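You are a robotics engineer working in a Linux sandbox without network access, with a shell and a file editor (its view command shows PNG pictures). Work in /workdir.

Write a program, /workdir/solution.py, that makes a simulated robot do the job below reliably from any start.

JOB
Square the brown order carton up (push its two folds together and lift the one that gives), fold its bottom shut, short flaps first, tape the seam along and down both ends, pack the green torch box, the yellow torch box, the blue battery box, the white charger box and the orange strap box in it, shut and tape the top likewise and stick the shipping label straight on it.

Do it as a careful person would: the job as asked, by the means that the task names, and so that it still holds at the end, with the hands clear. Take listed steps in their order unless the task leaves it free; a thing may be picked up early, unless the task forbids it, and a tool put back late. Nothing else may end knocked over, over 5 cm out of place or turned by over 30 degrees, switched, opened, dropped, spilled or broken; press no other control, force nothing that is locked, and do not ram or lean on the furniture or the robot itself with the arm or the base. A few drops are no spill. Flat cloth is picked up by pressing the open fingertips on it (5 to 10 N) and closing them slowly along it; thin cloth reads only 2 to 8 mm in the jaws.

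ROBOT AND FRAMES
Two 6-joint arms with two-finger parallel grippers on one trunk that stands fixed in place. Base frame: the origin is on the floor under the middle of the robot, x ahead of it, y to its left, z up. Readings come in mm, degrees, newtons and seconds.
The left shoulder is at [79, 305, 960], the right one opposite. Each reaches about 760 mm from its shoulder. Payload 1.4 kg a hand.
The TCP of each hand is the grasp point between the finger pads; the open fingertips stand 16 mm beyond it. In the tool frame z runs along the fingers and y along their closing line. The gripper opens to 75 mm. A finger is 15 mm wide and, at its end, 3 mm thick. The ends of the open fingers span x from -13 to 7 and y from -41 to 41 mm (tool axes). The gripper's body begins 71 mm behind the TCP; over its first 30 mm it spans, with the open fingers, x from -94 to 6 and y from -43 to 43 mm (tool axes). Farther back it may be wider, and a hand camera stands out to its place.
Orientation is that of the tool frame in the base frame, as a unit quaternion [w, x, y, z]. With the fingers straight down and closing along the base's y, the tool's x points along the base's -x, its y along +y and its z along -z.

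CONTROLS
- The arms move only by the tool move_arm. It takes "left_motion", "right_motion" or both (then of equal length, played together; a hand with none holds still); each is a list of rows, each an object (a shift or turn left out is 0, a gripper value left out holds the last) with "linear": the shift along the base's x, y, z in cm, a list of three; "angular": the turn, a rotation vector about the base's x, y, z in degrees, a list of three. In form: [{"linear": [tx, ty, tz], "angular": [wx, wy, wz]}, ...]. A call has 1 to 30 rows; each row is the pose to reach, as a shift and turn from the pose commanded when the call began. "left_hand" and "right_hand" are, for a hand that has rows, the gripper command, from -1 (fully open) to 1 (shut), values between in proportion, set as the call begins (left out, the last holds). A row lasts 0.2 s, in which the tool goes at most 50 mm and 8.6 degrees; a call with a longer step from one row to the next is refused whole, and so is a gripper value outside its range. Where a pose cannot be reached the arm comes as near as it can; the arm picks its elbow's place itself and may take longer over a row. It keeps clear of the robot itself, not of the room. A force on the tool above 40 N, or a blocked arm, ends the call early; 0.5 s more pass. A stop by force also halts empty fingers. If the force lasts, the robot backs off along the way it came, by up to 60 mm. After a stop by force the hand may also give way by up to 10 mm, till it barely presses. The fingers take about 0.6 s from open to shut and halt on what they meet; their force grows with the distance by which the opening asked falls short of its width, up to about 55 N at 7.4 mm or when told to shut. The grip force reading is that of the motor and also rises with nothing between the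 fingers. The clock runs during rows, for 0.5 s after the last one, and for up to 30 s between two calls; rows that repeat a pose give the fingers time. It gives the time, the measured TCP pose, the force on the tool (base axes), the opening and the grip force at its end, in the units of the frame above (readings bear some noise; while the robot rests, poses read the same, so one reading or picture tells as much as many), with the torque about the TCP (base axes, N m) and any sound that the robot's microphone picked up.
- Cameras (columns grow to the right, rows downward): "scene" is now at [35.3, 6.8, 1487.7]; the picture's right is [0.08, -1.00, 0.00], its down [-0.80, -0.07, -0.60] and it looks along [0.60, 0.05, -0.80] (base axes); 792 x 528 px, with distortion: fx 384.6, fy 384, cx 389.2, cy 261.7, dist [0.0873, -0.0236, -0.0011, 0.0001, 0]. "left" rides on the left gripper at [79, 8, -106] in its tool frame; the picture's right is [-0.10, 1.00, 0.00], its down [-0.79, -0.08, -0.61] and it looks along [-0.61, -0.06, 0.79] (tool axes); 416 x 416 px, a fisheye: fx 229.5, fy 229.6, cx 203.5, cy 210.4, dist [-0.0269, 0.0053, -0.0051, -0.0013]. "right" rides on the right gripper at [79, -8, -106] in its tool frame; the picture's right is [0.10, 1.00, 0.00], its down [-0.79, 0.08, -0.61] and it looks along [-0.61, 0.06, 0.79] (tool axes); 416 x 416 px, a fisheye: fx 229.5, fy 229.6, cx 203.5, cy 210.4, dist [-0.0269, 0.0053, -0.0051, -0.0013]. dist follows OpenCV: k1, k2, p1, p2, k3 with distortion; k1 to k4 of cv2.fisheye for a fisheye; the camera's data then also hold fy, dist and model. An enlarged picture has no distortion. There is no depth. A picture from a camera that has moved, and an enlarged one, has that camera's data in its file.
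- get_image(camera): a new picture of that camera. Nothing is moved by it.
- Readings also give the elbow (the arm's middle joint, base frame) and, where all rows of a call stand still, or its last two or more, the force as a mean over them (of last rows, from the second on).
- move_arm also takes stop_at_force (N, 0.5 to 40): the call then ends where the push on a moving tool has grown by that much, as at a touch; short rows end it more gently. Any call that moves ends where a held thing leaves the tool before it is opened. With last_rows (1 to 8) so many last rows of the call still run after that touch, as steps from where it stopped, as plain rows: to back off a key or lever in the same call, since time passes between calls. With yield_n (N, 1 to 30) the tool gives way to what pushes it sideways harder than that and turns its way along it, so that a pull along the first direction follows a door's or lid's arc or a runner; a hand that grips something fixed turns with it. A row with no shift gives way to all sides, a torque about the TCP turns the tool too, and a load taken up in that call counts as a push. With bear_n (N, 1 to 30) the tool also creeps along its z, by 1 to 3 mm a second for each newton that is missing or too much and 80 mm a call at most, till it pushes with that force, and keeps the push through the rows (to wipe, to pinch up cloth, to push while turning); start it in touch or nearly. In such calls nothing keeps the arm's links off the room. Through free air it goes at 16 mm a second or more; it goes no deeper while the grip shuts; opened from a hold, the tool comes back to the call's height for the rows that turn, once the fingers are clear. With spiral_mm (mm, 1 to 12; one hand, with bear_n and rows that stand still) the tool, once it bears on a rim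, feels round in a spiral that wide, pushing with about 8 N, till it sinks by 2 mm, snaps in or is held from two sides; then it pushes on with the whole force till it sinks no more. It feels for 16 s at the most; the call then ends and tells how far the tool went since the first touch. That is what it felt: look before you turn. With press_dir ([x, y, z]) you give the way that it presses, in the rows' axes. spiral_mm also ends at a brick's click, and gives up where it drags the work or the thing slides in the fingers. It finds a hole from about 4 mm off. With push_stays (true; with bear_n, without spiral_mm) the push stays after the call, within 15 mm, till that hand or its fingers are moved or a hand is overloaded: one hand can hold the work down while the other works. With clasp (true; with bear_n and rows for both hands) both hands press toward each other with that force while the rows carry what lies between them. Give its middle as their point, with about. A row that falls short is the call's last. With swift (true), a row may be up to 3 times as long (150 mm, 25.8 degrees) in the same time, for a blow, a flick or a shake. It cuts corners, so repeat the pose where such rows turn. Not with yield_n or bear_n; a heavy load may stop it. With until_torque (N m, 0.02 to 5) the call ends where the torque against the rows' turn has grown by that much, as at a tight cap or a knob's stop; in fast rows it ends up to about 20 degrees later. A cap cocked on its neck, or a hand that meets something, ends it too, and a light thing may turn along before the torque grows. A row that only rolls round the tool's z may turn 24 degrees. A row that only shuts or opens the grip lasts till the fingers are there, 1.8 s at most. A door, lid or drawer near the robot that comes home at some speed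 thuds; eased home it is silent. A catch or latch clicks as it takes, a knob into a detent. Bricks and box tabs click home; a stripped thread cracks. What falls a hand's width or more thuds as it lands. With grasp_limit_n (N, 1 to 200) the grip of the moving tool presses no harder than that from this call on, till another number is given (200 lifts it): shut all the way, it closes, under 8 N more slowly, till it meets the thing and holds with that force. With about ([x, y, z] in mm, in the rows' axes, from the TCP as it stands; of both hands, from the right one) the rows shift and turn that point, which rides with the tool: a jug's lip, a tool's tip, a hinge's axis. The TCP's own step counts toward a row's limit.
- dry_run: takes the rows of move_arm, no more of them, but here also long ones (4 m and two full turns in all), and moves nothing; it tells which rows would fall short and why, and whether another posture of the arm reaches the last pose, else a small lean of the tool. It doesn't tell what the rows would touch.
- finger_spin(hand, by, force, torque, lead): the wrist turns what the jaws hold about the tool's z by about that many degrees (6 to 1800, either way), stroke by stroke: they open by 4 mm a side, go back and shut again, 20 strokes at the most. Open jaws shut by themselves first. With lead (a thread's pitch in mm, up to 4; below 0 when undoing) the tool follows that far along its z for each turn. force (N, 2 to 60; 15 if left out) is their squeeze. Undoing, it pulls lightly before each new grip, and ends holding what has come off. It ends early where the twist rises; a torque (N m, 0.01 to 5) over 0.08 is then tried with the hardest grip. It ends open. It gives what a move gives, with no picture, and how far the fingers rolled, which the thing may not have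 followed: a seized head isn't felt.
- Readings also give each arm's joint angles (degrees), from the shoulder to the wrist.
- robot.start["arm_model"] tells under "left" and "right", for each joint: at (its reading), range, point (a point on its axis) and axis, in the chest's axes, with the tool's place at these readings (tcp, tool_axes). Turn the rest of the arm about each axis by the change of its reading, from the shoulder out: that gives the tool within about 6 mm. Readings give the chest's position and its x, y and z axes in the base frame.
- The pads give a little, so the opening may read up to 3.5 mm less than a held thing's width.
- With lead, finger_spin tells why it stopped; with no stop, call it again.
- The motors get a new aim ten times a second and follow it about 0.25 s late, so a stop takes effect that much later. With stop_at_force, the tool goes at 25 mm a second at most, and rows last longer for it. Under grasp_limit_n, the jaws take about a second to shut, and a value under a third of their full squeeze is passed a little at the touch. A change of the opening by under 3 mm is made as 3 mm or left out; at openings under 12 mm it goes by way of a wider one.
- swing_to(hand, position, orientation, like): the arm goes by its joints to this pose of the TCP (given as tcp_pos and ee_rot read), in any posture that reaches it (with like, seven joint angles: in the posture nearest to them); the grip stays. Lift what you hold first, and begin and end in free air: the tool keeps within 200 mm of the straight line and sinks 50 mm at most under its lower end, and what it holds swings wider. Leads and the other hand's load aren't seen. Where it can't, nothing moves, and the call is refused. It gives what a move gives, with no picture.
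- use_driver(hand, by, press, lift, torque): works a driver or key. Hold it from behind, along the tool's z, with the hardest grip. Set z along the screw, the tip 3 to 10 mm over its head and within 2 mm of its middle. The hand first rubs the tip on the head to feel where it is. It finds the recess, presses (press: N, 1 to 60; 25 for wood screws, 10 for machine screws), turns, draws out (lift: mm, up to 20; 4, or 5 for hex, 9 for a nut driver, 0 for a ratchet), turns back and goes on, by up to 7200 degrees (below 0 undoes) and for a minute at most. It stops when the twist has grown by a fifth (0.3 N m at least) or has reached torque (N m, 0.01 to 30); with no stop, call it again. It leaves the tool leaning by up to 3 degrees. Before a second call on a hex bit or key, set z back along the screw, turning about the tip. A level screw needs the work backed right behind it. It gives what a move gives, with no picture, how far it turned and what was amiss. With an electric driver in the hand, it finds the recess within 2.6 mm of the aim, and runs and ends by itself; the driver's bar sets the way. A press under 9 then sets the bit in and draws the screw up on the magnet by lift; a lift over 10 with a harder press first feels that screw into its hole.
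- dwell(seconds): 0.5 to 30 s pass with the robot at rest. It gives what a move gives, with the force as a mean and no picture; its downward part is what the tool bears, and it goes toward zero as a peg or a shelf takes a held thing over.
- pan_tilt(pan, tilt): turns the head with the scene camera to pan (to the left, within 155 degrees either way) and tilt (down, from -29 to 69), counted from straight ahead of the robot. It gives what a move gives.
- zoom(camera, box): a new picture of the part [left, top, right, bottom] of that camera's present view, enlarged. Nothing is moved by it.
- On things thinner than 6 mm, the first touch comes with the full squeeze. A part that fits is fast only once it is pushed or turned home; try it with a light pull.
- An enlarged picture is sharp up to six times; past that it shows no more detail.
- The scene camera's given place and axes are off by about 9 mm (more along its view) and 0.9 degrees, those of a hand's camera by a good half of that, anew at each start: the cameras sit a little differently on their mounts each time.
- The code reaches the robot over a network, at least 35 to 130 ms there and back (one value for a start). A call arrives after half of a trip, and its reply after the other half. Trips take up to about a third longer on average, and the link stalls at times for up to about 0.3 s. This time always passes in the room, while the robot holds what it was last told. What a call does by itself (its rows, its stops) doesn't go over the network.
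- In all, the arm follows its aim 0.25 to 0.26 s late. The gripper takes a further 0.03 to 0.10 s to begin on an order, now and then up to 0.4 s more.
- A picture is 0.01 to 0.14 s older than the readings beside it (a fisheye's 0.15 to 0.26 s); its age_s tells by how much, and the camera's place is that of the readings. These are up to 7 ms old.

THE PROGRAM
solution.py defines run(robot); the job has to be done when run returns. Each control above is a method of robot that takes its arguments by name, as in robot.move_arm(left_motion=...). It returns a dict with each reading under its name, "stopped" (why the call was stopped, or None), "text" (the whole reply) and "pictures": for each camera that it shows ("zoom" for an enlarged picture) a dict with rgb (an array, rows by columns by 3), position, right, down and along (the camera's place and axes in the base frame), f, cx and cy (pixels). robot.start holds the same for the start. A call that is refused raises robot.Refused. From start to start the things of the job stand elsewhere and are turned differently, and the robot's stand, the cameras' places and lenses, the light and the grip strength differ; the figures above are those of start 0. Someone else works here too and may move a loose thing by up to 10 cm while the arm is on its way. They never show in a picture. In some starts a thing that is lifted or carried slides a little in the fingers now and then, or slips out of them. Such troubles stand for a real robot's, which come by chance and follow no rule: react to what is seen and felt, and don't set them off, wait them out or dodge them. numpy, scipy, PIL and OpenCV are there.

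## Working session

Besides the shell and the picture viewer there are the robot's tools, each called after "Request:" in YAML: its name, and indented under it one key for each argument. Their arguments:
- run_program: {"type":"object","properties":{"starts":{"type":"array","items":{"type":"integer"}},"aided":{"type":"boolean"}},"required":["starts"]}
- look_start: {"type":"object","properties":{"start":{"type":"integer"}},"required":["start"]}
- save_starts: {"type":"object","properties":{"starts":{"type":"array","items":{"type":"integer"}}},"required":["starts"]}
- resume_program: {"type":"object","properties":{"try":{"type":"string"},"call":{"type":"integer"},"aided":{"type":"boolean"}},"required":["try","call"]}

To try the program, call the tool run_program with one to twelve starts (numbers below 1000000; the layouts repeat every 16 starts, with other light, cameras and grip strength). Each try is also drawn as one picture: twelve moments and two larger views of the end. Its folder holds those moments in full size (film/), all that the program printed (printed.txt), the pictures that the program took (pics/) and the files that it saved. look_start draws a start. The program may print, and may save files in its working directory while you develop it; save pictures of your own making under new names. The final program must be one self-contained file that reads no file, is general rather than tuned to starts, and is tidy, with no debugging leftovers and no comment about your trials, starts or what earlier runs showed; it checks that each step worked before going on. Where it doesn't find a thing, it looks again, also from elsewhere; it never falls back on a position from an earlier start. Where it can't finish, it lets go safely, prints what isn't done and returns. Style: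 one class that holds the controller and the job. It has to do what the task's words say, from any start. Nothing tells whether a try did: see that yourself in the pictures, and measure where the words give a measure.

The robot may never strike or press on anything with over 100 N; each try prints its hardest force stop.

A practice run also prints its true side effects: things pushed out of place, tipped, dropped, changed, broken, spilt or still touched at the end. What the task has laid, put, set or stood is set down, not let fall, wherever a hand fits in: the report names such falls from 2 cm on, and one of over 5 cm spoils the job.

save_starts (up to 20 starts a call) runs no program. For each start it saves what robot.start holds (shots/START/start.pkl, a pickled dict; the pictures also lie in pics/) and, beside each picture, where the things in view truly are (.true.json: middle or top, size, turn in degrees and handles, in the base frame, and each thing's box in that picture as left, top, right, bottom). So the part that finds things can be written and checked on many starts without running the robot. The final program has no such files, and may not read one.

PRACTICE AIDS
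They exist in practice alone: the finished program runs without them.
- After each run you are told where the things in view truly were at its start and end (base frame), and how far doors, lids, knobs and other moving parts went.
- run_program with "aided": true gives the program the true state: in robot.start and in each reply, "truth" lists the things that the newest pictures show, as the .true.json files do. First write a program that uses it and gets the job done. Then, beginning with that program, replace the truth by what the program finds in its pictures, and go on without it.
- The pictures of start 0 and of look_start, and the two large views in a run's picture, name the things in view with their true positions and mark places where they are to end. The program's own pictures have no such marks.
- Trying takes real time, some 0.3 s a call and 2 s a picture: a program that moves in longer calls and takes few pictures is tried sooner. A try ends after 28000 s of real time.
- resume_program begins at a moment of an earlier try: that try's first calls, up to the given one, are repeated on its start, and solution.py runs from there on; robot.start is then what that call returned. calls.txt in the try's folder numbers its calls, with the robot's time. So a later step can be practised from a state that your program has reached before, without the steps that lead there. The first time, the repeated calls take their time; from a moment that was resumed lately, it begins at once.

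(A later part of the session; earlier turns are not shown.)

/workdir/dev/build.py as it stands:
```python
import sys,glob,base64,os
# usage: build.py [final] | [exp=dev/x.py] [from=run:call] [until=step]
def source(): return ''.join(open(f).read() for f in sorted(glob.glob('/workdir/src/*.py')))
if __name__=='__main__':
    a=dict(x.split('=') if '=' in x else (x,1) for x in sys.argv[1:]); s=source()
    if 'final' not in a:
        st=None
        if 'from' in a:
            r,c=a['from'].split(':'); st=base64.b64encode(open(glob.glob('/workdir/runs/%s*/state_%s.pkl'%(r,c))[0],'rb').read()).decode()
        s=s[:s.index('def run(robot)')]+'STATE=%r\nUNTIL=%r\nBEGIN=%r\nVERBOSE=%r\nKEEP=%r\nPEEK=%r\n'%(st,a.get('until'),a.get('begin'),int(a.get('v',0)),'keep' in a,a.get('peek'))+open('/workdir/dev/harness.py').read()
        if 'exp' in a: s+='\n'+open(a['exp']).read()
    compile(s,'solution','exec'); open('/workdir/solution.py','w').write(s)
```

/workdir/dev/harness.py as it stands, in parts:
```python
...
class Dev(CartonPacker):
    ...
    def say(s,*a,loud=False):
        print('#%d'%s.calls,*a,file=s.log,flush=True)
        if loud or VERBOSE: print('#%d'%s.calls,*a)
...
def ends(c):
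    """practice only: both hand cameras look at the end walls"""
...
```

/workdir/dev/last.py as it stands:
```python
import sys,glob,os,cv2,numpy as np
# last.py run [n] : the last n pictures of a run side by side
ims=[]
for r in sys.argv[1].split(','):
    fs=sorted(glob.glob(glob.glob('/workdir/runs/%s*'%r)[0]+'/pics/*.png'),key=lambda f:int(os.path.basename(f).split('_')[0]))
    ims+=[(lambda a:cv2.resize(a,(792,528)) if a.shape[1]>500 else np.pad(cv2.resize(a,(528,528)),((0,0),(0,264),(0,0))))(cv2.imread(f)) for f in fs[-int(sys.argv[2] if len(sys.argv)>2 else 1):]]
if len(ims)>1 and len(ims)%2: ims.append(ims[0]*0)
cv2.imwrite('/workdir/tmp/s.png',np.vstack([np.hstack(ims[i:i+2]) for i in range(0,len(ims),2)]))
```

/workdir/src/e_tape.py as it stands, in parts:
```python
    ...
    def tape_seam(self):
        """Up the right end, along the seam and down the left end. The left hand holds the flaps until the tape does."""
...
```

```bash
cd /workdir && cat src/d_flaps.py src/g_label.py && cat dev/harness.py && cat dev/rl.sh dev/lg.sh
```

```text
    # ------------------------------------------------------------ the flaps

    def rim(self):
        """Frame at the middle of the creases of the upper flaps."""
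        return self.body() @ pose(Z * DEPTH / 2)

    def work_place(self):
        y = max(0.0, self.lane()[0] + 140)
        return vec(425 if self.lower == OPEN else 450, y, min(2 + 0.08 * y, 6))

    def on_right_flap(self, rim, angle, force=0.0, x=-57.0, drag=0.0):
        inward, up = on_flap(angle, 52)
        tip = vec(x, inward - LENGTH / 2, up)
        T = rim @ over_end('right', tip, np.interp(angle, (0, 60), (25, 40)), 2)
        return loaded('right', T, (rim[:3, :3] @ (into_flap(angle, Y) * force + drag * X), apply(rim, tip)))

    def on_far_flap(self, rim, angle, force=0.0, shove=0.0):
        inward, up = on_flap(angle, np.interp(angle, (70, 90), (72, 68)), 8)
        tip = vec(WIDTH / 2 - inward, np.interp(angle, (0, 60), (-50, -40)), up)
        T = rim @ over_end('right', tip, np.interp(angle, (0, 60), (25, 45)), np.interp(angle, (0, 60), (10, 0)))
        return loaded('right', T, (rim[:3, :3] @ (into_flap(angle, -X) * force - shove * X), apply(rim, tip)))

    def astride(self, rim, angle, force=0.0, roll=0.0, pinch=0.0):
        """The left hand astride the near flap: one finger folds the left flap, and rolling folds the near one with the other.

        As it rolls, the hand slews so that the broad roots of its fingers stay out of the far flap's way.
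        """
        inward, up = on_flap(angle, 42)
        tip = vec(np.interp(angle, (0, 75), (-59, -48)) + min(roll, 40) / 6, LENGTH / 2 - inward, up)
        slew = np.interp(angle, (-20, 40), (20, 6)) + np.interp(roll, (40, 100), (0, 10))
        T = rim @ over_end('left', tip, 15, slew, roll, 26 if roll else 34)
        push = rim[:3, :3] @ into_flap(roll / 2, X) * pinch
        return loaded('left', T, (rim[:3, :3] @ into_flap(angle, -Y) * force - push * (1, 1, 0), apply(rim, tip)),
                      (push, apply(T, (-5, -24, 10))))

    def on_near_flap(self, rim, angle, force=0.0, shove=0.0, beyond=0.0, opening=40.0):
        """One left finger on the near flap; the other reaches across the seam, bears on the far flap and braces against the gun."""
        inward, up = on_flap(angle, np.interp(angle, (60, 85), (72, 69)), 7)
        tip = vec(inward - WIDTH / 2, 60, up)
        T = rim @ over_end('left', tip, np.interp(angle, (0, 60), (35, 40)), 0, 0, -opening / 2 - 1)
        return loaded('left', T, (rim[:3, :3] @ (into_flap(angle, X) * force + shove * X), apply(rim, tip)),
                      (-beyond * (Z + 0.3 * rim[:3, 1]), apply(rim, tip + (opening + 2) * X)))

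    def fold_long_flap(self, hand, angle):
        """Follow the far flap down with the right hand, or the near one with the left.

        A finger that runs ahead of the flap slides to the crease, so each push starts from the angle reached.
        """
        def push(*stage):
            self.go(**{hand: (self.on_near_flap if hand == 'left' else self.on_far_flap)(self.rim(), *stage)}, step=14, rest=2)
            self.see_carton()
            x, _, z = apply(inverse(self.rim()) @ self.tool(hand), (5, -self.width(hand) / 2, 16))
            return np.degrees(np.arctan2(WIDTH / 2 + SIDE[hand] * x, z)) + 4

        shove = 1.0
        for _ in range(9):
            wanted = angle + 19
            angle = push(wanted, 5.6, shove)
            if angle > 66 and push(90, 11) > 80:
                return
            shove += np.clip(0.1 * (wanted - angle), -0.8, 1.0)
        raise RuntimeError('a long flap does not go down')

    def spread_flaps(self):
        """Bend the long flaps outward for a moment: one that leans in would bar the short flaps' way."""
        def inside(angle, force=0.0, rise=0.0):
            rim, pair = self.rim(), {}
            inward, up = on_flap(angle, 68, -5)
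            for hand, side in SIDE.items():
                tip = vec(side * (WIDTH / 2 - inward), 30, up + rise)
                T = rim @ over_end(hand, tip, 52 - 3 * side, 15 + 17 * side)
                pair[hand] = loaded(hand, T, (-force * rim[:3, :3] @ into_flap(angle, -side * X), apply(rim, tip)))
            return pair

        self.reach_for(lambda: inside(12, rise=55), self.see_carton, grip={'left': 0, 'right': 0})
        self.go_both([inside(*stage) for stage in ((12, 0), (0, 0), (-8, 3.5), (-17, 5.3))], step=12, rest=5)
        self.go_both([inside(-10), inside(8, rise=55)], step=15)
        self.set_carton(upper=SPLAYED)

    def fold_flaps(self):
        """Fold the short flaps, then the long ones. The left hand stays on them and holds them flat."""
        def start():
            rim = self.rim()
            return {'left': shifted(self.astride(rim, -20), 25 * rim[:3, 1] + 10 * Z),
                    'right': shifted(self.on_right_flap(rim, -20), -20 * rim[:3, 1])}

        self.reach_for(start, self.see_carton, grip={'left': 64, 'right': 0})
        first = self.rim()
        along = first[:3, 1]
        stages = ((-20, 0), (0, 0), (22, 4), (50, 5))
        self.go([self.astride(first, angle, 1.12 * force) for angle, force in stages],
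                [self.on_right_flap(first, *stage) for stage in stages], step=10)
        self.go([self.astride(first, *stage) for stage in ((75, 6.2), (94, 6.7))],
                [self.on_right_flap(first, *stage) for stage in ((75, 5.4, -45, 1), (95, 5.7, -30, 2), (97, 5.7, 25, 2))], step=10)
        self.set_carton(upper=HALF_SHUT)
        self.go(left=[self.astride(first, 96, 6.7, *stage) for stage in ((30, 1), (50, 3), (65, 4), (80, 4.5), (100, 5.5))],
                step=10, turn=5, grip={'left': 48})
        self.see_carton()

        off = self.on_right_flap(first, 80, 0, 25)
        behind = self.on_far_flap(self.rim(), -20)
        self.go(right=[off, shifted(off, 60 * Z - 100 * along), shifted(behind, -110 * along), behind], step=25)
        self.fold_long_flap('right', 0)
        self.go(left=[self.astride(first, 92, 0, 70), self.astride(first, 88, 0, 40), shifted(self.astride(first, 88, 0, 5), 15 * Z)],
                step=12, grip={'left': 57})
        self.go(left=self.on_near_flap(self.rim(), 8, opening=57), step=12, rest=0)
        self.go(left=self.on_near_flap(self.rim(), 20), step=12, rest=0, grip={'left': 40})
        self.fold_long_flap('left', 25)
        self.go(left=self.on_near_flap(self.rim(), 90, 8, beyond=8), step=12, rest=2)
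        off = self.on_far_flap(self.rim(), 90)
        self.go(right=[off, shifted(off, 70 * Z - 60 * along)], step=20)
        self.holding_flaps = True
        self.set_carton(upper=SHUT, shear=90.0)
        self.see_carton()

    # ------------------------------------------------------------ the label

    def pinching(self, L, pitch, height=0.0):
        """The right hand's pose that has the near end of a label at L between its fingertips."""
        return L @ at_tip(vec(PINCH_DEPTH - LABEL_SIZE[0] / 2, 0, height), rot(Y, pitch) @ rot(X, 90) @ frame(X, -Z))

    def label_at(self, L, profile):
        """The pose near L at which a label with the given profile is seen, and how well it fits there."""
        def model(*place):
            return [label_parts(level(*place, L[2, 3]), profile)]

        view = self.close_up(L[:3, 3], 100)
        scores = [likeness(view, 'white')]
        place = fitted(view, scores, model, vec(*L[:2, 3], heading(L)), (5, 5, 3))
        return level(*place, L[2, 3]), agreement(view, scores, model(*place))

    def take_label(self):
        for _ in range(4):
            self.see_label()
            L = self.poses['label']
            T, back = self.pinching(L, 28, 4), -L[:3, 0]
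            self.travel(right=shifted(T, 50 * back), grip={'right': 28})
            self.see_label()
            if rows_between(L, self.poses['label'], 6, 4) > 1:
                continue
            self.go(right=shifted(T, 18 * back), step=10, rest=2)
            self.go(right=shifted(T, self.lag('right').clip(-8, 8)), step=8, rest=2)
            self.grip('right', 0, rest=6)
            self.go(right=[shifted(T, 12 * back + 8 * Z), shifted(T, 35 * back + 30 * Z), shifted(T, 50 * back + 100 * Z)], step=7, rest=3)
            if self.label_at(shifted(L, 50 * back + 40 * Z), HANGING)[1] > 0.4:
                self.load['right'] = strung(((0, 0, 30), (0, -12, 85), 38))
                return
            self.park('right')
        raise RuntimeError('the label could not be taken')

    def label_place(self):
        """Where the label belongs: lengthwise on the near flap, as the instruction card shows it."""
        return self.rim() @ pose((-45, 0, CARD / 2), rot(Z, 90))

    def lay_label(self):
        """Let the label down on the carton, free end first, and line it up by sight before the fingers leave it."""
        self.see_carton()
        self.travel(right=self.pinching(self.label_place(), 22, 85), step=25)
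        self.load['right'] = np.zeros((0, 4))  # still held, but no longer masked in pictures
        self.see_carton()
        goal = L = self.label_place()
        for _ in range(5):
            self.go(right=self.pinching(L, 22, 22), step=7, rest=3)
            seen, fit = self.label_at(goal, LANDING)
            if fit < 0.6:
                raise RuntimeError('the label is not where the fingers should hold it')
            if rows_between(seen, goal, 3, 0.7) < 1:
                break
            L = goal @ inverse(seen) @ L
        self.go(right=self.pinching(L, 22, 2), step=5, rest=2)
        self.load['right'] = None
        self.grip('right', 12)
        self.go(right=[shifted(self.pinching(L, 22, height), -back * L[:3, 0]) for back, height in ((30, 4), (60, 45))], step=6)

    def rub_label(self):
        """Press the label on in its middle, then rub all over it, line by line."""
        def finger(x, y, force, height=0.0, drag=0.0):
            tip = apply(L, (x, y, height))
            return loaded('right', at_tip(tip, self.rim()[:3, :3] @ rot(X, 10) @ DOWN), (drag * L[:3, 0] - force * Z, tip))

        self.park('right')
        self.see_carton()
        L, fit = self.label_at(self.label_place(), FLAT)
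        if fit < 0.6:
            raise RuntimeError('the label does not lie on the carton')
        self.travel(right=finger(0, 0, 0, 30), grip={'right': 0})
        for x in (0, 40, -40):
            self.go(right=[finger(x, 0, 0, 12), finger(x, 0, 0), finger(x, 0, 10)], step=8, rest=3)
            self.go(right=[finger(x, 0, 0), finger(x, 0, 0, 12)], step=15, rest=0)
        for y in (0, -15, 15, -29, 29):
            self.go(right=[finger(0, y, 0, 12), finger(0, y, 0), finger(0, y, 6)], step=10, rest=0)
            for side in (1, -1):
                self.go(right=finger(side * 58, y, 6, drag=side * 3.5), step=12)
            self.go(right=[finger(-58, y, 0), finger(-58, y, 0, 12)], step=15, rest=0)
        self.go(right=finger(-55, 0, 0, 50))
        self.park()
        self.see_carton()
        L, fit = self.label_at(self.label_place(), FLAT)
        if fit < 0.6 or rows_between(L, self.label_place(), 12, 3) > 1:
            raise RuntimeError('the label is not straight')

import pickle, base64, time, traceback, sys
np.set_printoptions(precision=1, suppress=True, linewidth=220)
class Dev(CartonPacker):
    def __init__(s, robot):
        super().__init__(robot); s.calls=0; s.truth={}; s.done=0; s.log=open('log.txt','w')
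        if STATE: vars(s).update(pickle.loads(base64.b64decode(STATE)))
        else: s.note(robot.start)
        if isinstance(s.tint,dict): s.tint=s.tint['scene']; s.fresh=True
    def say(s,*a,loud=False):
        print('#%d'%s.calls,*a,file=s.log,flush=True)
        if loud or VERBOSE: print('#%d'%s.calls,*a)
    def save(s):
        d={k:v for k,v in vars(s).items() if k not in('robot','log')}; d['reading']={k:v for k,v in s.reading.items() if k not in('pictures','truth','arm_model','text')}
        pickle.dump(d,open('state_%d.pkl'%s.calls,'wb'))
    def note(s,r):
        for t in r.get('truth') or []: s.truth[t['name'].replace('brown order ','')]=dict(t,call=s.calls)
    def where(s):
        f=sys._getframe(2); names=[]
        while f:
            if f.f_code.co_name not in('call','send','play','go','go_both','wrapped','work','run','<module>','<lambda>') and f.f_globals is globals(): names.append('%s:%d'%(f.f_code.co_name,f.f_lineno))
            f=f.f_back
        return '<'.join(names[:2])
    def call(s,control,**k):
        s.save(); s.calls+=1; r=super().call(control,**k); s.note(r)
        extra=[l for l in r['text'].split('\n') if not l.startswith(('clock','left_','right_','chest','head','stops so far','left joints','right joints')) and control=='move_arm']
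        if extra: s.say('!',s.where(),extra,loud='heard' not in extra[0])
        if control in('zoom','get_image'): print('#%d'%s.calls,control,s.where(),s.brief(),file=s.log,flush=True)
        return r
    def brief(s):
        t={n:v for n,v in s.truth.items() if v['call']==s.calls}; c=t.get('carton')
        return (c and (c['centre'],c['yaw'],c['tilt'])), ' '.join('%s %g'%(''.join(w[0] if w!='back' else 'k' for w in n.split()[1:]),v['now']) for n,v in sorted(t.items()) if 'now' in v)
    def play(s,rows,grip=None,**k):
        w=s.where(); super().play(rows,grip,**k)
        for h in rows: print('#%d'%s.calls,w,h[0],'p',s.tool(h)[:3,3],'lag',s.lag(h),'F',np.array(s.reading[h+'_ft_force']),'w',s.width(h),'q',solve(h,s.tool(h))[0].round().astype(int),file=s.log,flush=True)
        if any(w.startswith(k+':') or k=='fold_long_flap' and k in w for k in (PEEK or '').split(',') if k): s.peek(w)
    def peek(s,tag):
        # practice only: one more picture, to log the truth
        if not PEEK: return
        P=s.body()[:3,3]+Z*60; s.close_up(P,330); t=s.truth; g=t.get('red tape gun'); o=[]
        if s.load['right'] is not None and g and g['call']==s.calls and s.gun_grip is not None:
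            G=s.tool('right')@inverse(s.gun_grip); o=['gun err',G[:3,3]-g['centre'],'roller',apply(inverse(s.rim()),apply(G,ROLLER)),g['yaw'],g['tilt']]
        s.say('peek',tag,s.brief(),*o,s.sounds.count('rip'),s.box_truth())
    def box_truth(s):
        b=s.true_body(); o=[]
        for k in GOODS:
            t=[v for n,v in s.truth.items() if n.startswith(k) and 'size' in v]
            if t and t[0]['call']==s.calls:
                p=np.array(t[0]['centre'])
                if s.load['left'] is not None and np.linalg.norm(p-s.tool('left')[:3,3])<70: o.append('%s HELD %s'%(k[0],apply(inverse(s.tool('left')),p)))
                if b and np.abs(p-b[0])[:2].max()<125: o.append('%s %s y%d t%d'%(k[0],p-b[0]*(1,1,0),wrap(t[0]['yaw']-b[1]-90,180),t[0]['tilt']))
        return ' '.join(o)
    def true_body(s):
        t=s.truth; w=[t.get('carton %s wall'%n) for n in('left','right')]
        if all(w) and all(x['call']==s.calls for x in w):
            d=np.subtract(w[0]['centre'],w[1]['centre']); return np.mean([x['centre'] for x in w],0),np.degrees(np.arctan2(-d[0],d[1])),w[0]['now']
        c=t.get('carton')
        if c and c['call']==s.calls and not s.lying and s.shear>88:
            yaw=wrap(c['yaw']+90,180); u=rot(Z,yaw)@X; p=np.array(c['centre']); return p-u*91.5*np.sign(u@(p-s.body()[:3,3])),yaw,0
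    def compare(s,name,args):
        key={'see_gun':('gun','red tape gun'),'see_label':('label','shipping label'),'see_box':(args and args[0],)*2}.get(name)
        if key:
            t=[v for n,v in s.truth.items() if n.startswith(key[1]) and 'size' in v]; P=s.poses[key[0]]
            if t: s.say(name,key[0],P[:3,3],'err',P[:3,3]-t[0]['centre'],'%.1f'%wrap(heading(P)-t[0]['yaw'],90),loud=t[0]['call']==s.calls and np.linalg.norm(P[:3,3]-t[0]['centre'])>5)
        elif name in('see_carton','see_tube'):
            b=s.true_body(); s.say(name,s.place,'%.1f'%s.shear,b and ('err',s.body()[:3,3]-b[0],round(float(wrap(s.place[2]-b[1],180)),1),b[2]))
        elif name=='see_boards':
            t=s.truth.get('order board'); P=s.poses['order board']; B=s.poses['tools board']
            s.say('order',t and (P[:2,3]-t['centre'][:2],round(wrap(heading(P)-t['yaw'],180),1)),'tools',B[:2,3],round(heading(B),1),'label in board',apply(inverse(B),s.poses['label'][:3,3]),'card','card' in s.solids and s.solids['card'][0][0][:3,3])
    def steps(s):
        all_=super().steps()
        def wrap_step(i,name,step):
            def go():
                s.done=i; s.say('STEP',i,name,'t=%.0f'%s.reading['clock']); step(); s.done=i+1; s.save()
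            return name,go
        first=int(BEGIN) if BEGIN else s.done
        return [wrap_step(i,*x) for i,x in enumerate(all_) if first<=i<(int(UNTIL) if UNTIL else 99)]
def _moved(s,k,v):
    r=CartonPacker.box_has_moved(s,k,v); s.say('moved?',k,r,loud=r); return r
Dev.box_has_moved=_moved
def _hook(name):
    def wrapped(s,*a,**k):
        r=getattr(CartonPacker,name)(s,*a,**k); s.compare(name,a); return r
    setattr(Dev,name,wrapped)
for _n in dir(CartonPacker):
    if _n.startswith('see_'): _hook(_n)
def main(c): c.work()
def run(robot):
    c=Dev(robot)
    try:
        if vars(c).pop('fresh',0): c.overview()
        main(c)
    except Exception as e: c.say('FAILED',repr(e),'<'.join('%s:%d'%(f.name,f.lineno) for f in traceback.extract_tb(e.__traceback__)[:-7:-1]),loud=True)
    c.save(); c.say('END step %d t=%.0f cpu=%.0f'%(c.done,c.reading['clock'],time.process_time()),loud=True)
    if not KEEP: robot.get_image(camera='scene'); robot.pan_tilt(pan=150,tilt=-29)
def _label(s,L,profile):
    r=CartonPacker.label_at(s,L,profile); t=s.truth.get('shipping label'); b=s.true_body()
    s.say('label_at',r[0][:3,3],'%.1f fit %.2f'%(heading(r[0]),r[1]),t and t['call']==s.calls and (t['centre'],t['yaw'],t['tilt']),b and (b[0],round(float(b[1]),1))); return r
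Dev.label_at=_label
def _roll(s,*a,**k):
    r=CartonPacker.roll(s,*a,**k); s.say('ROLL',a[-1][:2],a[-1][3:] and a[-1][3],'->',r[0],[x for x in s.sounds if x]); return r
Dev.roll=_roll
def _sight(s,*a,**k):
    CartonPacker.sight_gun(s,*a,**k); g=s.truth.get('red tape gun'); G=shifted(s.held_gun(),s.roller_error)
    s.say('ROLL sight',s.roller_error,g and g['call']==s.calls and ('centre err',G[:3,3]-g['centre'],g['yaw'],round(heading(G)),g['tilt'],round(float(np.degrees(np.arccos(G[2,2]))))))
Dev.sight_gun=_sight
def ends(c):
    """practice only: both hand cameras look at the end walls"""
    W=c.body(); goals={}
    for h,sd in SIDE.items():
        best=None
        for az,el,dist in itertools.product((20,35,50),(25,40),(230,270)):
            d=rot(Z,c.place[2]+sd*az)@vec(0,sd*np.cos(np.radians(el)),np.sin(np.radians(el))); wall=W[:3,3]+sd*125*rot(Z,c.place[2])@Y; eye=wall+dist*d
            for roll in range(0,360,30):
                R=frame(-d,rot(d,roll)@Z)@frame(vec(-0.45,0,0.89),X).T; T=pose(eye-R@vec(79,0,-106),R); r=min(c.room(h,T[None],c.obstacles(),0)[0],30)-0.2*az
                if best is None or r>best[0]: best=(r,T)
        goals[h]=best[1]
    for h in HANDS:
        c.travel(**{h:goals[h]},grip={h:75}); c.call('get_image',camera=h); c.park(h)
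#!/bin/bash
grep -E "ROLL|FAIL|Trouble" /workdir/runs/$1*/log.txt | sed -E "s/ROLL //; s/  +/ /g" | cut -c1-${2:-150}
#!/bin/bash
# usage: lg.sh run [egrep pattern] [width]
grep -vE "^#[0-9]+ (zoom|get_image)" /workdir/runs/$1*/log.txt | grep -E "${2:-.}" | sed -E "s/<(main|go):[0-9]+//; s/ g \[.*//; s/(kw|lw|rw) [-0-9.]+ ?//g; s/array\(//; s/  +/ /g" | cut -c1-${3:-210}
```

```bash
cd /workdir && cat src/f_pack.py && cat > dev/e62.py <<'EOF'
def main(c):
    c.holding_flaps=True
    try: c.tape_seam()
    except RuntimeError as e: c.say('FAILED',repr(e),loud=True); return
    ends(c)
EOF
python3 dev/build.py exp=dev/e62.py from=102_start1:117 keep
```

```text
    # ------------------------------------------------------------ packing

    def plan_grip(self, colour, B, offset, obstacles):
        """The most upright way to take a box at B: the tool's pose, its lean along the box and its opening. None if there is none."""
        size = GOODS[colour]
        opening = min(FULL_OPENING, size[1] + 26)
        tilts = np.linspace(-1, 1, 9) * (20 if colour in TORCHES else 12)
        options = sorted(itertools.product((0, 180), (0, -7, 7, -14, 14), tilts), key=lambda option: abs(option[1]) + abs(option[2]))
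        grips = np.array([B @ pose(R=rot(Z, flip)) @ box_grip(size, offset, lean, tilt) for flip, lean, tilt in options])
        rooms = [self.room('left', poses, obstacles, opening) + 6 for poses in (grips, grips @ pose(-55 * Z))]
        margins = [solve('left', poses)[1] for poses in (shifted(grips, -15 * Z), shifted(grips, 25 * Z) @ pose(-45 * Z))]
        for wanted in (4, 1):
            for T, (_, lean, _), room in zip(grips, options, np.min(rooms + margins, 0)):
                if room > wanted:
                    return T, lean, opening
        return None

    def shift_to_reach(self, colour, offset):
        B = self.poses[colour]
        inward = unit((LEFT_SHOULDER - B[:3, 3]) * (1, 1, 0))
        distances = (distance for distance in range(0, 150, 10) if self.plan_grip(colour, shifted(B, distance * inward), offset, []))
        return (next(distances, 150) + (15 if colour in TORCHES else 35)) * inward

    def make_way(self, colour, shift):
        """Draw nearer the boxes that a box's shift would leave no room for a finger beside."""
        B, distance = self.poses[colour], np.linalg.norm(shift)
        shares = np.linspace(0, 1, int(distance / 4) + 2)
        swept = placed(shifted(B, shares[:, None] * shift), box_beads(GOODS[colour]))
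        for other in TORCHES if colour in TORCHES else SMALL_GOODS:
            if other in self.solids and (self.poses[other] - B)[:3, 3] @ shift > 25 * distance:
                tight = gap_to_solids(swept, self.solids[other], floor=0) < 22
                if tight[:-2].any():
                    self.draw_nearer(other, (1.1 - shares[tight.argmax()]) * shift)

    def draw_nearer(self, colour, shift):
        """Hook the shut fingers behind a box and slide it toward the robot. A box out of their reach is drawn a little by its top."""
        self.make_way(colour, shift)
        self.see_box(colour)
        B, size, outward = self.poses[colour], np.array(GOODS[colour]), -unit(shift)
        edge = np.min(size[:2] / 2 / (np.abs(outward @ B[:3, :2]) + 1e-6))
        obstacles, options = self.obstacles(colour, 'order board'), []
        for beyond, slant, side in itertools.product((9, 5, 0, -5), range(20, 72, 4), (1, -1)):
            tip = B[:3, 3] + (edge + beyond) * outward + (size[2] / 2 - max(0, beyond) / 2) * Z
            T = at_tip(tip, frame(outward * np.tan(np.radians(slant)) - Z, side * np.cross(Z, outward)))
            room = self.room('left', np.array([T, shifted(T, 30 * Z), shifted(T, shift / 3)]), obstacles, 0).min()
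            options.append((min(room, 6) + beyond - 0.1 * slant - 99 * (room < -3), beyond, T, tip))
        merit, beyond, T, tip = max(options, key=lambda option: option[0])
        if merit < -50:
            raise RuntimeError(f'the {colour} box is out of reach')
        if beyond < 5:
            shift = -outward * min(np.linalg.norm(shift), size[1] * 0.6)
        self.travel(left=shifted(T, 30 * Z), grip={'left': 0})
        self.go(left=[T, loaded('left', T, (-3.5 * Z, tip))], step=10, rest=2)
        self.go(left=[loaded('left', shifted(T, share * shift), (-3.5 * Z - 2.5 * outward, tip + share * shift)) for share in (0, 1)], step=10)
        self.go(left=[shifted(T, shift + 5 * outward + height * Z) for height in (0, 50)], step=20)
        self.set_box(colour, shifted(B, shift))
        self.park('left')
        self.see_box(colour)

    def close_on(self, colour, T):
        """Bring the open jaws down round a box and shut them. The height of a small box's grip is felt from what it lies on."""
        size, up = GOODS[colour], -T[:3, 2]
        if colour in TORCHES:
            if self.descend('left', T, 45 * up) > 16:
                return False
        else:
            rise = size[2] - 11 - self.opening['left'] / 2 * abs(T[2, 1])
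            higher = self.descend('left', shifted(T, -rise * up), (rise + 35) * up, beyond=12)
            self.go(left=shifted(T, (higher + 2) * up), step=8, rest=2)
        self.grip('left', 0, rest=8, grasp_limit_n=BOX_SQUEEZE)
        return self.width('left') > min(size) - 6

    def take_box(self, colour, offset):
        """Returns the tool's lean along the box."""
        size, misses = GOODS[colour], 0
        for _ in range(10):
            view = self.see_box(colour)
            B = self.poses[colour]
            plan = self.plan_grip(colour, B, offset, self.obstacles(colour, 'order board', *(SMALL_GOODS if colour in TORCHES else ())))
            if plan is None:
                self.draw_nearer(colour, self.shift_to_reach(colour, offset))
                continue
            T, lean, opening = plan
            T = shifted(T, (0, 9, -9)[misses % 3] * B[:3, 1])
            self.travel(left=T @ pose(-55 * Z), grip={'left': opening})
            if self.box_has_moved(colour, view):
                self.park('left')
                continue
            if self.close_on(colour, T):
                self.load['left'] = placed(inverse(box_grip(size, offset, lean)), box_beads(size))
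                del self.solids[colour]
                self.go(left=[shifted(T, 15 * Z), shifted(T, 25 * Z) @ pose(-45 * Z)], step=15)
                return lean
            misses += 1
            self.grip('left', opening)
            self.go(left=T @ pose(-55 * Z))
            self.park('left')
        raise RuntimeError(f'the {colour} box could not be taken')

    def floor(self):
        """Frame in the middle of the upright carton's floor, with x along the carton and y toward the robot."""
        return level(*self.place, TABLE + 2 * CARD + 0.5) @ pose(R=rot(Z, 90))

    def entry(self, T):
        """The way down between the flaps, in the middle of the carton, toward the tool's pose T."""
        floor = self.floor()
        middle = shifted(T, -0.7 * floor[:3, 1] * (floor[:3, 1] @ (T - floor)[:3, 3]) - T[2, 3] * Z)
        return [within_reach('left', shifted(middle, height * Z), -floor[:3, 0]) for height in (1000, 960, 920, 885)]

    def roomiest(self, poses):
        """Of the left tool's poses in the carton, the one that keeps the hand and wrist farthest from the flaps."""
        beads = self.beads('left', solve('left', np.array(poses))[0], 45)[:, UPPER_BEADS:]
        high = np.flatnonzero(beads[0, :, 2] > TABLE + DEPTH)
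        return poses[gap_to_solids(beads[:, high], self.carton_at()).argmax()]

    def set_in(self, T, beyond, gap):
        """Set the left hand's box down in the carton with the tool at about T, and open the jaws by gap."""
        way, across = self.entry(T), self.floor()[:3, 1]
        self.travel(left=way[0], step=30)
        self.go(left=way[1:], step=20, rest=0)
        for shift in (0, 8, -8, 16, -16):
            if self.descend('left', shifted(T, shift * across), 72 * Z, beyond) < 12 + beyond:
                self.go(left=shifted(self.aim['left'], -0.6 * min(self.lag('left')[2] + 3, 0) * Z), step=8)
                self.load['left'] = None
                self.grip('left', self.width('left') + gap)
                if self.width('left') < self.opening['left'] - 1.2:
                    self.grip('left', self.width('left') - 2)
                return
        raise RuntimeError('something is in the way in the carton')

    def push_to_wall(self, side):
        """Feel the top of the torch box just set in, and push it to its wall. Returns the frame of the lane beside it."""
        def fingers(y, z):
            return floor @ at_tip(vec(5, side * y, z), rot(X, -7 * (side < 0)) @ frame(-Z, X))

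        floor, (_, width, height) = self.floor(), GOODS['green']
        outward = side * floor[:3, 1]
        self.go(left=shifted(self.aim['left'], 55 * Z), step=15, rest=0)
        self.grip('left', 0, rest=2)
        higher = self.descend('left', fingers(35, height), 28 * Z, beyond=12)
        if abs(higher) > 18:
            raise RuntimeError('the torch box does not lie flat in the carton')
        floor = shifted(floor, higher * Z)
        self.go(left=fingers(35, height + 20), step=15, rest=0)
        for y in (-8, 0, -16, 8):
            if self.descend('left', fingers(y, height - 22), 42 * Z) < 13:
                self.go(left=shifted(self.aim['left'], (40 - y) * outward), step=6, rest=2)
                face = outward @ (apply(self.tool('left'), (0, 0, 12)) - floor[:3, 3]) + 4
                self.go(left=shifted(self.aim['left'], -20 * outward), step=10, rest=0)
                return shifted(floor, outward * (face - (WIDTH - CARD) / 2 + width))
        raise RuntimeError('the torch boxes lie askew')

    def pack_box(self, colour):
        """The torch boxes go along the walls, blue and white in the lane between them, and orange on top of blue."""
        size, lane = GOODS[colour], None
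        side = 1 if colour in ('yellow', 'white') else -1
        lean = self.take_box(colour, 0 if colour in TORCHES else 18 * side)
        self.see_carton()
        if colour in TORCHES:
            hold = box_grip(size, 0, lean, -7 * (side < 0))
            self.set_in(self.roomiest([self.floor() @ pose((x, 35 * side, size[2] / 2)) @ hold for x in range(-25, 26, 5)]), 12, 12)
            self.packed.append(colour)
            lane = self.push_to_wall(side)
        else:
            # The fingers thicken upward, so they stop short of the floor in order not to wedge in the lane.
            height = {'blue': 36, 'white': 41, 'orange': 53}[colour]
            tcp = self.floor() @ self.middle_lane @ pose((23 * side, 0, height))
            self.set_in(self.roomiest([tcp @ pose(R=rot(Y, lean) @ frame(-Z, X)) for lean in range(-12, 13, 2)]), 0, 5)
            self.packed.append(colour)
        self.go(left=shifted(self.aim['left'], 55 * Z), step=15, rest=2)
        if self.lag('left')[2] > 14:
            self.grip('left', max(0, self.width('left') - 6))
        self.go(left=self.entry(self.aim['left'])[::-1], step=25)
        self.park('left')
        self.see_carton()
        if lane is not None:
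            self.middle_lane = inverse(self.floor()) @ lane

    def pack(self):
        self.park()
        for colour in GOODS:
            if colour not in self.packed:
                self.pack_box(colour)
        self.grip('left', 40, rest=1, grasp_limit_n=200)
```

Request:
resume_program:
  try: "102_start1"
  call: 117
  aided: true

```text
start 1: the program ran to its end; ended at 338 s after 47 calls; force stops 0; side effects: none; picture: runs/112_start1/film.png
truly, at the start (base frame, mm): brown order carton middle [391.0, 179.0, 742.0], turned -83.0 degrees; green torch box middle [487.0, 437.0, 776.0], turned 117.0 degrees; brown order carton inside top [349.0, 174.0, 833.0], turned -83.0 degrees; yellow torch box middle [567.0, 478.0, 776.0], turned 117.0 degrees; blue battery box middle [662.0, 467.0, 759.0], turned 117.0 degrees; white charger box middle [616.0, 560.0, 765.0], turned 117.0 degrees; orange strap box middle [702.0, 545.0, 760.0], turned 117.0 degrees; shipping label middle [542.0, -360.0, 823.0], turned -85.0 degrees; brown order carton back bottom flap middle [321.0, -11.0, 752.0], turned to 0.0 degrees (shut 90.0, open 0.0); brown order carton front bottom flap middle [298.0, 167.0, 742.0], turned to 0.0 degrees (shut 90.0, open 0.0); brown order carton back wall middle [414.0, 1.0, 752.0], turned to 178.0 degrees (shut 90.0, open 0.0); brown order carton left bottom flap middle [297.0, 202.0, 749.0], turned to 0.0 degrees (shut 90.0, open 0.0); brown order carton left wall middle [386.0, 214.0, 749.0], turned to 2.0 degrees (shut 90.0, open 0.0); brown order carton back top flap middle [507.0, 13.0, 752.0], turned to 0.0 degrees (shut 90.0, open 0.0); brown order carton left top flap middle [476.0, 226.0, 749.0], turned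 to 0.0 degrees (shut 90.0, open 0.0); brown order carton front top flap middle [484.0, 191.0, 742.0], turned to 0.0 degrees (shut 90.0, open 0.0)
truly, at the end (base frame, mm): brown order carton middle [333.0, 3.0, 879.0], turned -92.0 degrees; green torch box middle [487.0, 437.0, 776.0], turned 117.0 degrees; brown order carton inside top [425.0, 0.0, 921.0], turned -92.0 degrees; yellow torch box middle [567.0, 478.0, 776.0], turned 117.0 degrees; blue battery box middle [662.0, 467.0, 759.0], turned 117.0 degrees; white charger box middle [616.0, 560.0, 765.0], turned 117.0 degrees; orange strap box middle [702.0, 545.0, 760.0], turned 117.0 degrees; shipping label middle [542.0, -360.0, 823.0], turned -85.0 degrees; red tape gun middle [389.0, -363.0, 777.0], turned -97.0 degrees
truly, parts that move: brown order carton back bottom flap turns from 90 (shut) to 0 (open) degrees: 0 at the start, 0 to 90.3 on the way, 89.9 at the end; brown order carton front bottom flap turns from 90 (shut) to 0 (open) degrees: 0 at the start, 0 to 90.3 on the way, 90.3 at the end; brown order carton back wall turns from 90 (shut) to 0 (open) degrees: 178 at the start, 88 to 178 on the way, 88 at the end; brown order carton left bottom flap turns from 90 (shut) to 0 (open) degrees: 0 at the start, 0 to 90 on the way, 90 at the end; brown order carton left wall turns from 90 (shut) to 0 (open) degrees: 2 at the start, 2 to 92 on the way, 92 at the end; brown order carton back top flap turns from 90 (shut) to 0 (open) degrees: 0 at the start, 0 to 0 on the way, 0 at the end; brown order carton left top flap turns from 90 (shut) to 0 (open) degrees: 0 at the start, 0 to 0 on the way, 0 at the end; brown order carton front top flap turns from 90 (shut) to 0 (open) degrees: 0 at the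 start, 0 to 2.8 on the way, 2.7 at the end
#164 END step 6 t=338 cpu=8
```

```bash
cd /workdir && bash dev/rl.sh 112 170; python3 dev/last.py 112 3
```

```text
#128 sight [ 6.9 -1.5 -8.4] ('centre err', array([0.6, 0.1, 3.7]), 111.0, 112, 85, 86)
#129 (-140.5, -64.0) (6.5, 0) -> [ 1. -131.9 -57.7] []
#130 (-140.5, -8) (4.5, 0) -> [ 1.6 -135.5 -7.7] ['rip']
#131 (-132, 12) (1.8, -0.7) -> [ -0.9 -120.6 16.1] []
#132 (-90, 12) (1.5, -6) -> [ -1.1 -82.6 13.3] ['rip', 'rip']
#133 sight [ 9. -1.5 -9.7] ('centre err', array([ 2.6, 0.8, -1.4]), 81.0, 88, 91, 90)
#134 (22, 12) (1, -6.5) -> [-0.3 23.6 11.9] ['rip', 'rip', 'rip']
#138 (50, 12) (0, -5.5) -> [ 1.4 48.4 10.7] ['rip', 'rip']
#139 sight [11. -3.3 -8.4] ('centre err', array([ 4.9, -6.2, 4.3]), -75.0, -76, 92, 92)
#140 (110, 12) (1, -6.5) -> [ -0.2 113.7 13.4] ['rip', 'rip']
#144 (141, -10) (-0.5, -0.5) -> [ 0.5 143.1 -11.1] []
#145 (140.5, -16) (-7, 0) -> [ -0.5 137.9 -13. ] ['rip']
#146 (140.5, -64.0) (-7, -1.5) -> [ -1.7 139.5 -64.6] ['rip']
#147 (143.5, -56.0) () -> [ 0.1 147.4 -53.4] []
#150 (0, 40) () -> [ 1.6 3.2 41.3] ['snap']
```

View /workdir/tmp/s.png

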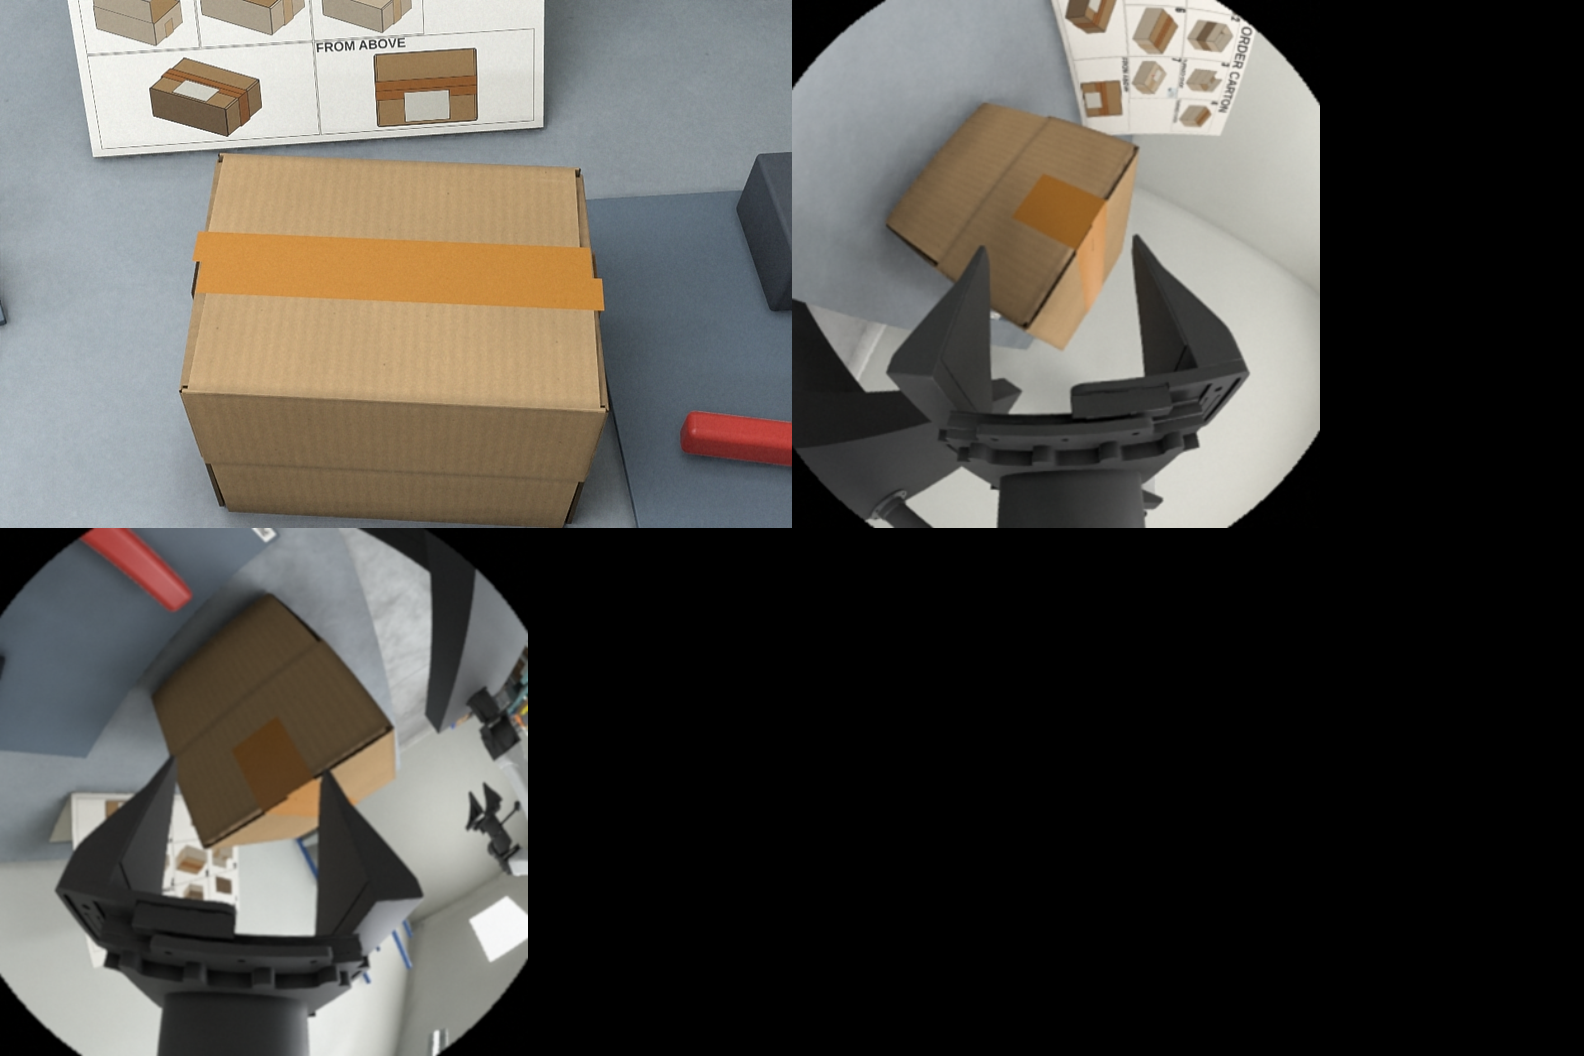

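```bash
cd /workdir && python3 dev/build.py exp=dev/e62.py from=102_start1:392 keep
```

```text
(no output)
```

Request:
resume_program:
  try: "102_start1"
  call: 392
  aided: true

```text
start 1: the program ran to its end; ended at 924 s after 47 calls; force stops 0; side effects: none; picture: runs/113_start1/film.png
truly, at the start (base frame, mm): brown order carton middle [391.0, 179.0, 742.0], turned -83.0 degrees; green torch box middle [487.0, 437.0, 776.0], turned 117.0 degrees; brown order carton inside top [349.0, 174.0, 833.0], turned -83.0 degrees; yellow torch box middle [567.0, 478.0, 776.0], turned 117.0 degrees; blue battery box middle [662.0, 467.0, 759.0], turned 117.0 degrees; white charger box middle [616.0, 560.0, 765.0], turned 117.0 degrees; orange strap box middle [702.0, 545.0, 760.0], turned 117.0 degrees; shipping label middle [542.0, -360.0, 823.0], turned -85.0 degrees; brown order carton back bottom flap middle [321.0, -11.0, 752.0], turned to 0.0 degrees (shut 90.0, open 0.0); brown order carton front bottom flap middle [298.0, 167.0, 742.0], turned to 0.0 degrees (shut 90.0, open 0.0); brown order carton back wall middle [414.0, 1.0, 752.0], turned to 178.0 degrees (shut 90.0, open 0.0); brown order carton left bottom flap middle [297.0, 202.0, 749.0], turned to 0.0 degrees (shut 90.0, open 0.0); brown order carton left wall middle [386.0, 214.0, 749.0], turned to 2.0 degrees (shut 90.0, open 0.0); brown order carton back top flap middle [507.0, 13.0, 752.0], turned to 0.0 degrees (shut 90.0, open 0.0); brown order carton left top flap middle [476.0, 226.0, 749.0], turned to 0.0 degrees (shut 90.0, open 0.0); brown order carton front top flap middle [484.0, 191.0, 742.0], turned to 0.0 degrees (shut 90.0, open 0.0)
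truly, at the end (base frame, mm): brown order carton middle [540.0, 1.0, 790.0], turned -90.0 degrees; shipping label middle [542.0, -360.0, 823.0], turned -85.0 degrees; red tape gun middle [389.0, -361.0, 777.0], turned -99.0 degrees
truly, parts that move: brown order carton back bottom flap turns from 90 (shut) to 0 (open) degrees: 0 at the start, 0 to 90.3 on the way, 90 at the end; brown order carton front bottom flap turns from 90 (shut) to 0 (open) degrees: 0 at the start, 0 to 90.3 on the way, 90 at the end; brown order carton back wall turns from 90 (shut) to 0 (open) degrees: 178 at the start, 88 to 178 on the way, 89.7 at the end; brown order carton left bottom flap turns from 90 (shut) to 0 (open) degrees: 0 at the start, 0 to 90 on the way, 89.7 at the end; brown order carton left wall turns from 90 (shut) to 0 (open) degrees: 2 at the start, 2 to 92 on the way, 90.3 at the end; brown order carton back top flap turns from 90 (shut) to 0 (open) degrees: 0 at the start, 0 to 90.3 on the way, 90.2 at the end; brown order carton left top flap turns from 90 (shut) to 0 (open) degrees: 0 at the start, 0 to 90 on the way, 90 at the end; brown order carton front top flap turns from 90 (shut) to 0 (open) degrees: 0 at the start, -13.8 to 90.3 on the way, 90.1 at the end
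#439 END step 13 t=924 cpu=8
```

```bash
cd /workdir && bash dev/rl.sh 113 170; python3 dev/last.py 113 3
```

```text
#403 sight [ 6.6 0. -7.6] ('centre err', array([0.3, 0.1, 3.5]), 125.0, 128, 81, 82)
#404 (-140.5, -64.0) (6.5, 0) -> [ 1.5 -132.5 -57.5] ['rip']
#405 (-140.5, -8) (4.5, 0) -> [ 0.3 -136.3 -5.9] ['rip', 'snap', 'rip', 'rip']
#406 (-132, 12) (1.8, -0.7) -> [ -1.5 -118.4 16.4] ['rip']
#407 (-90, 12) (1.5, -6) -> [ -3.2 -83. 12.8] ['rip']
#408 sight [10.6 -8.1 -8.3] ('centre err', array([ 3.5, -4.3, -0.6]), 84.0, 91, 91, 90)
#409 (22, 12) (1, -6.5) -> [-0.6 22.9 12.1] ['rip', 'rip', 'rip']
#413 (50, 12) (0, -5.5) -> [ 0.9 49.7 11.9] ['rip']
#414 sight [11.5 -6.1 -8.2] ('centre err', array([ 3.5, -7. , 3. ]), -72.0, -73, 94, 94)
#415 (110, 12) (1, -6.5) -> [ 1.1 115.8 13.1] ['rip', 'rip']
#419 (141, -10) (-0.5, -0.5) -> [ 0.4 142.1 -9.8] []
#420 (140.5, -16) (-7, 0) -> [ 1.3 136.1 -10.8] ['rip']
#421 (140.5, -64.0) (-7, -1.5) -> [ -1.1 137.3 -63.4] ['rip', 'snap', 'rip']
#422 (143.5, -56.0) () -> [ 0.9 146.5 -55.8] []
#425 (0, 40) () -> [ 1.4 4.7 42. ] ['snap']
```

View /workdir/tmp/s.png

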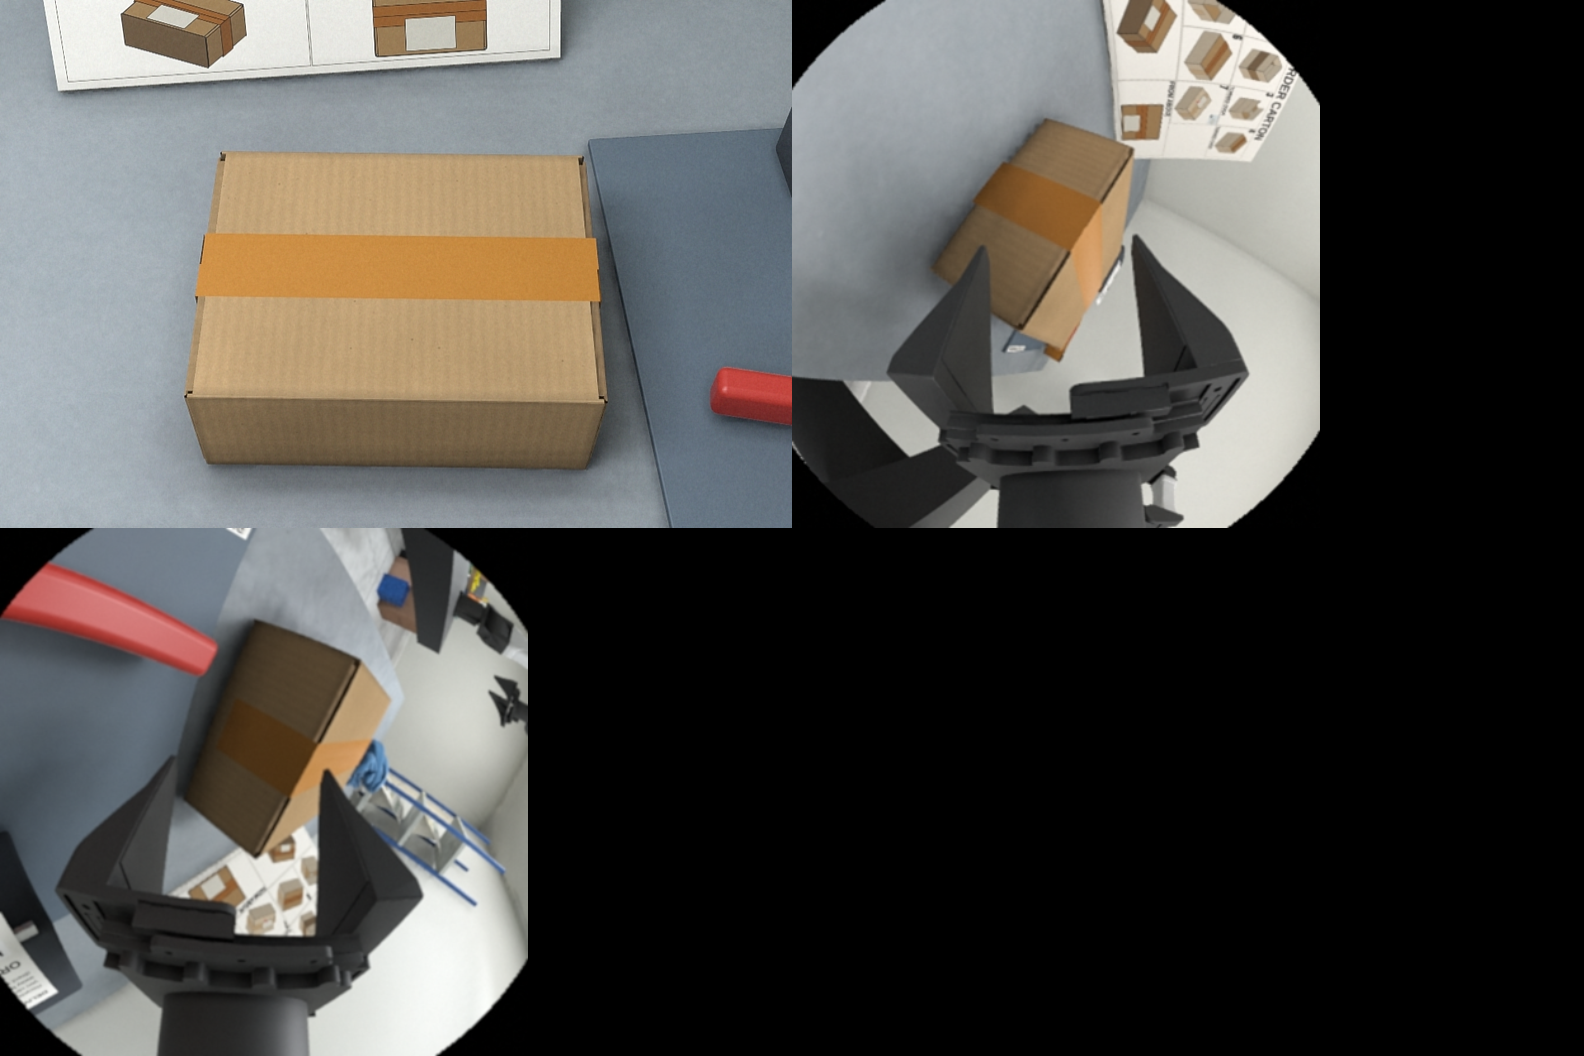

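```bash
cd /workdir && python3 - <<'EOF'
import glob,cv2,numpy as np
fs=sorted(glob.glob('runs/113_start1/pics/*_left.png'))[-1:]+sorted(glob.glob('runs/113_start1/pics/*_right.png'))[-1:]
a=cv2.imread(fs[0])[80:270,100:290]; b=cv2.imread(fs[1])[70:260,130:320]
o=[cv2.resize(x,None,fx=4,fy=4,interpolation=cv2.INTER_CUBIC) for x in(a,b)]
o[1]=np.clip(o[1]*1.8,0,255).astype(np.uint8)
cv2.imwrite('tmp/s.png',np.hstack(o))
EOF
```

```text
(no output)
```

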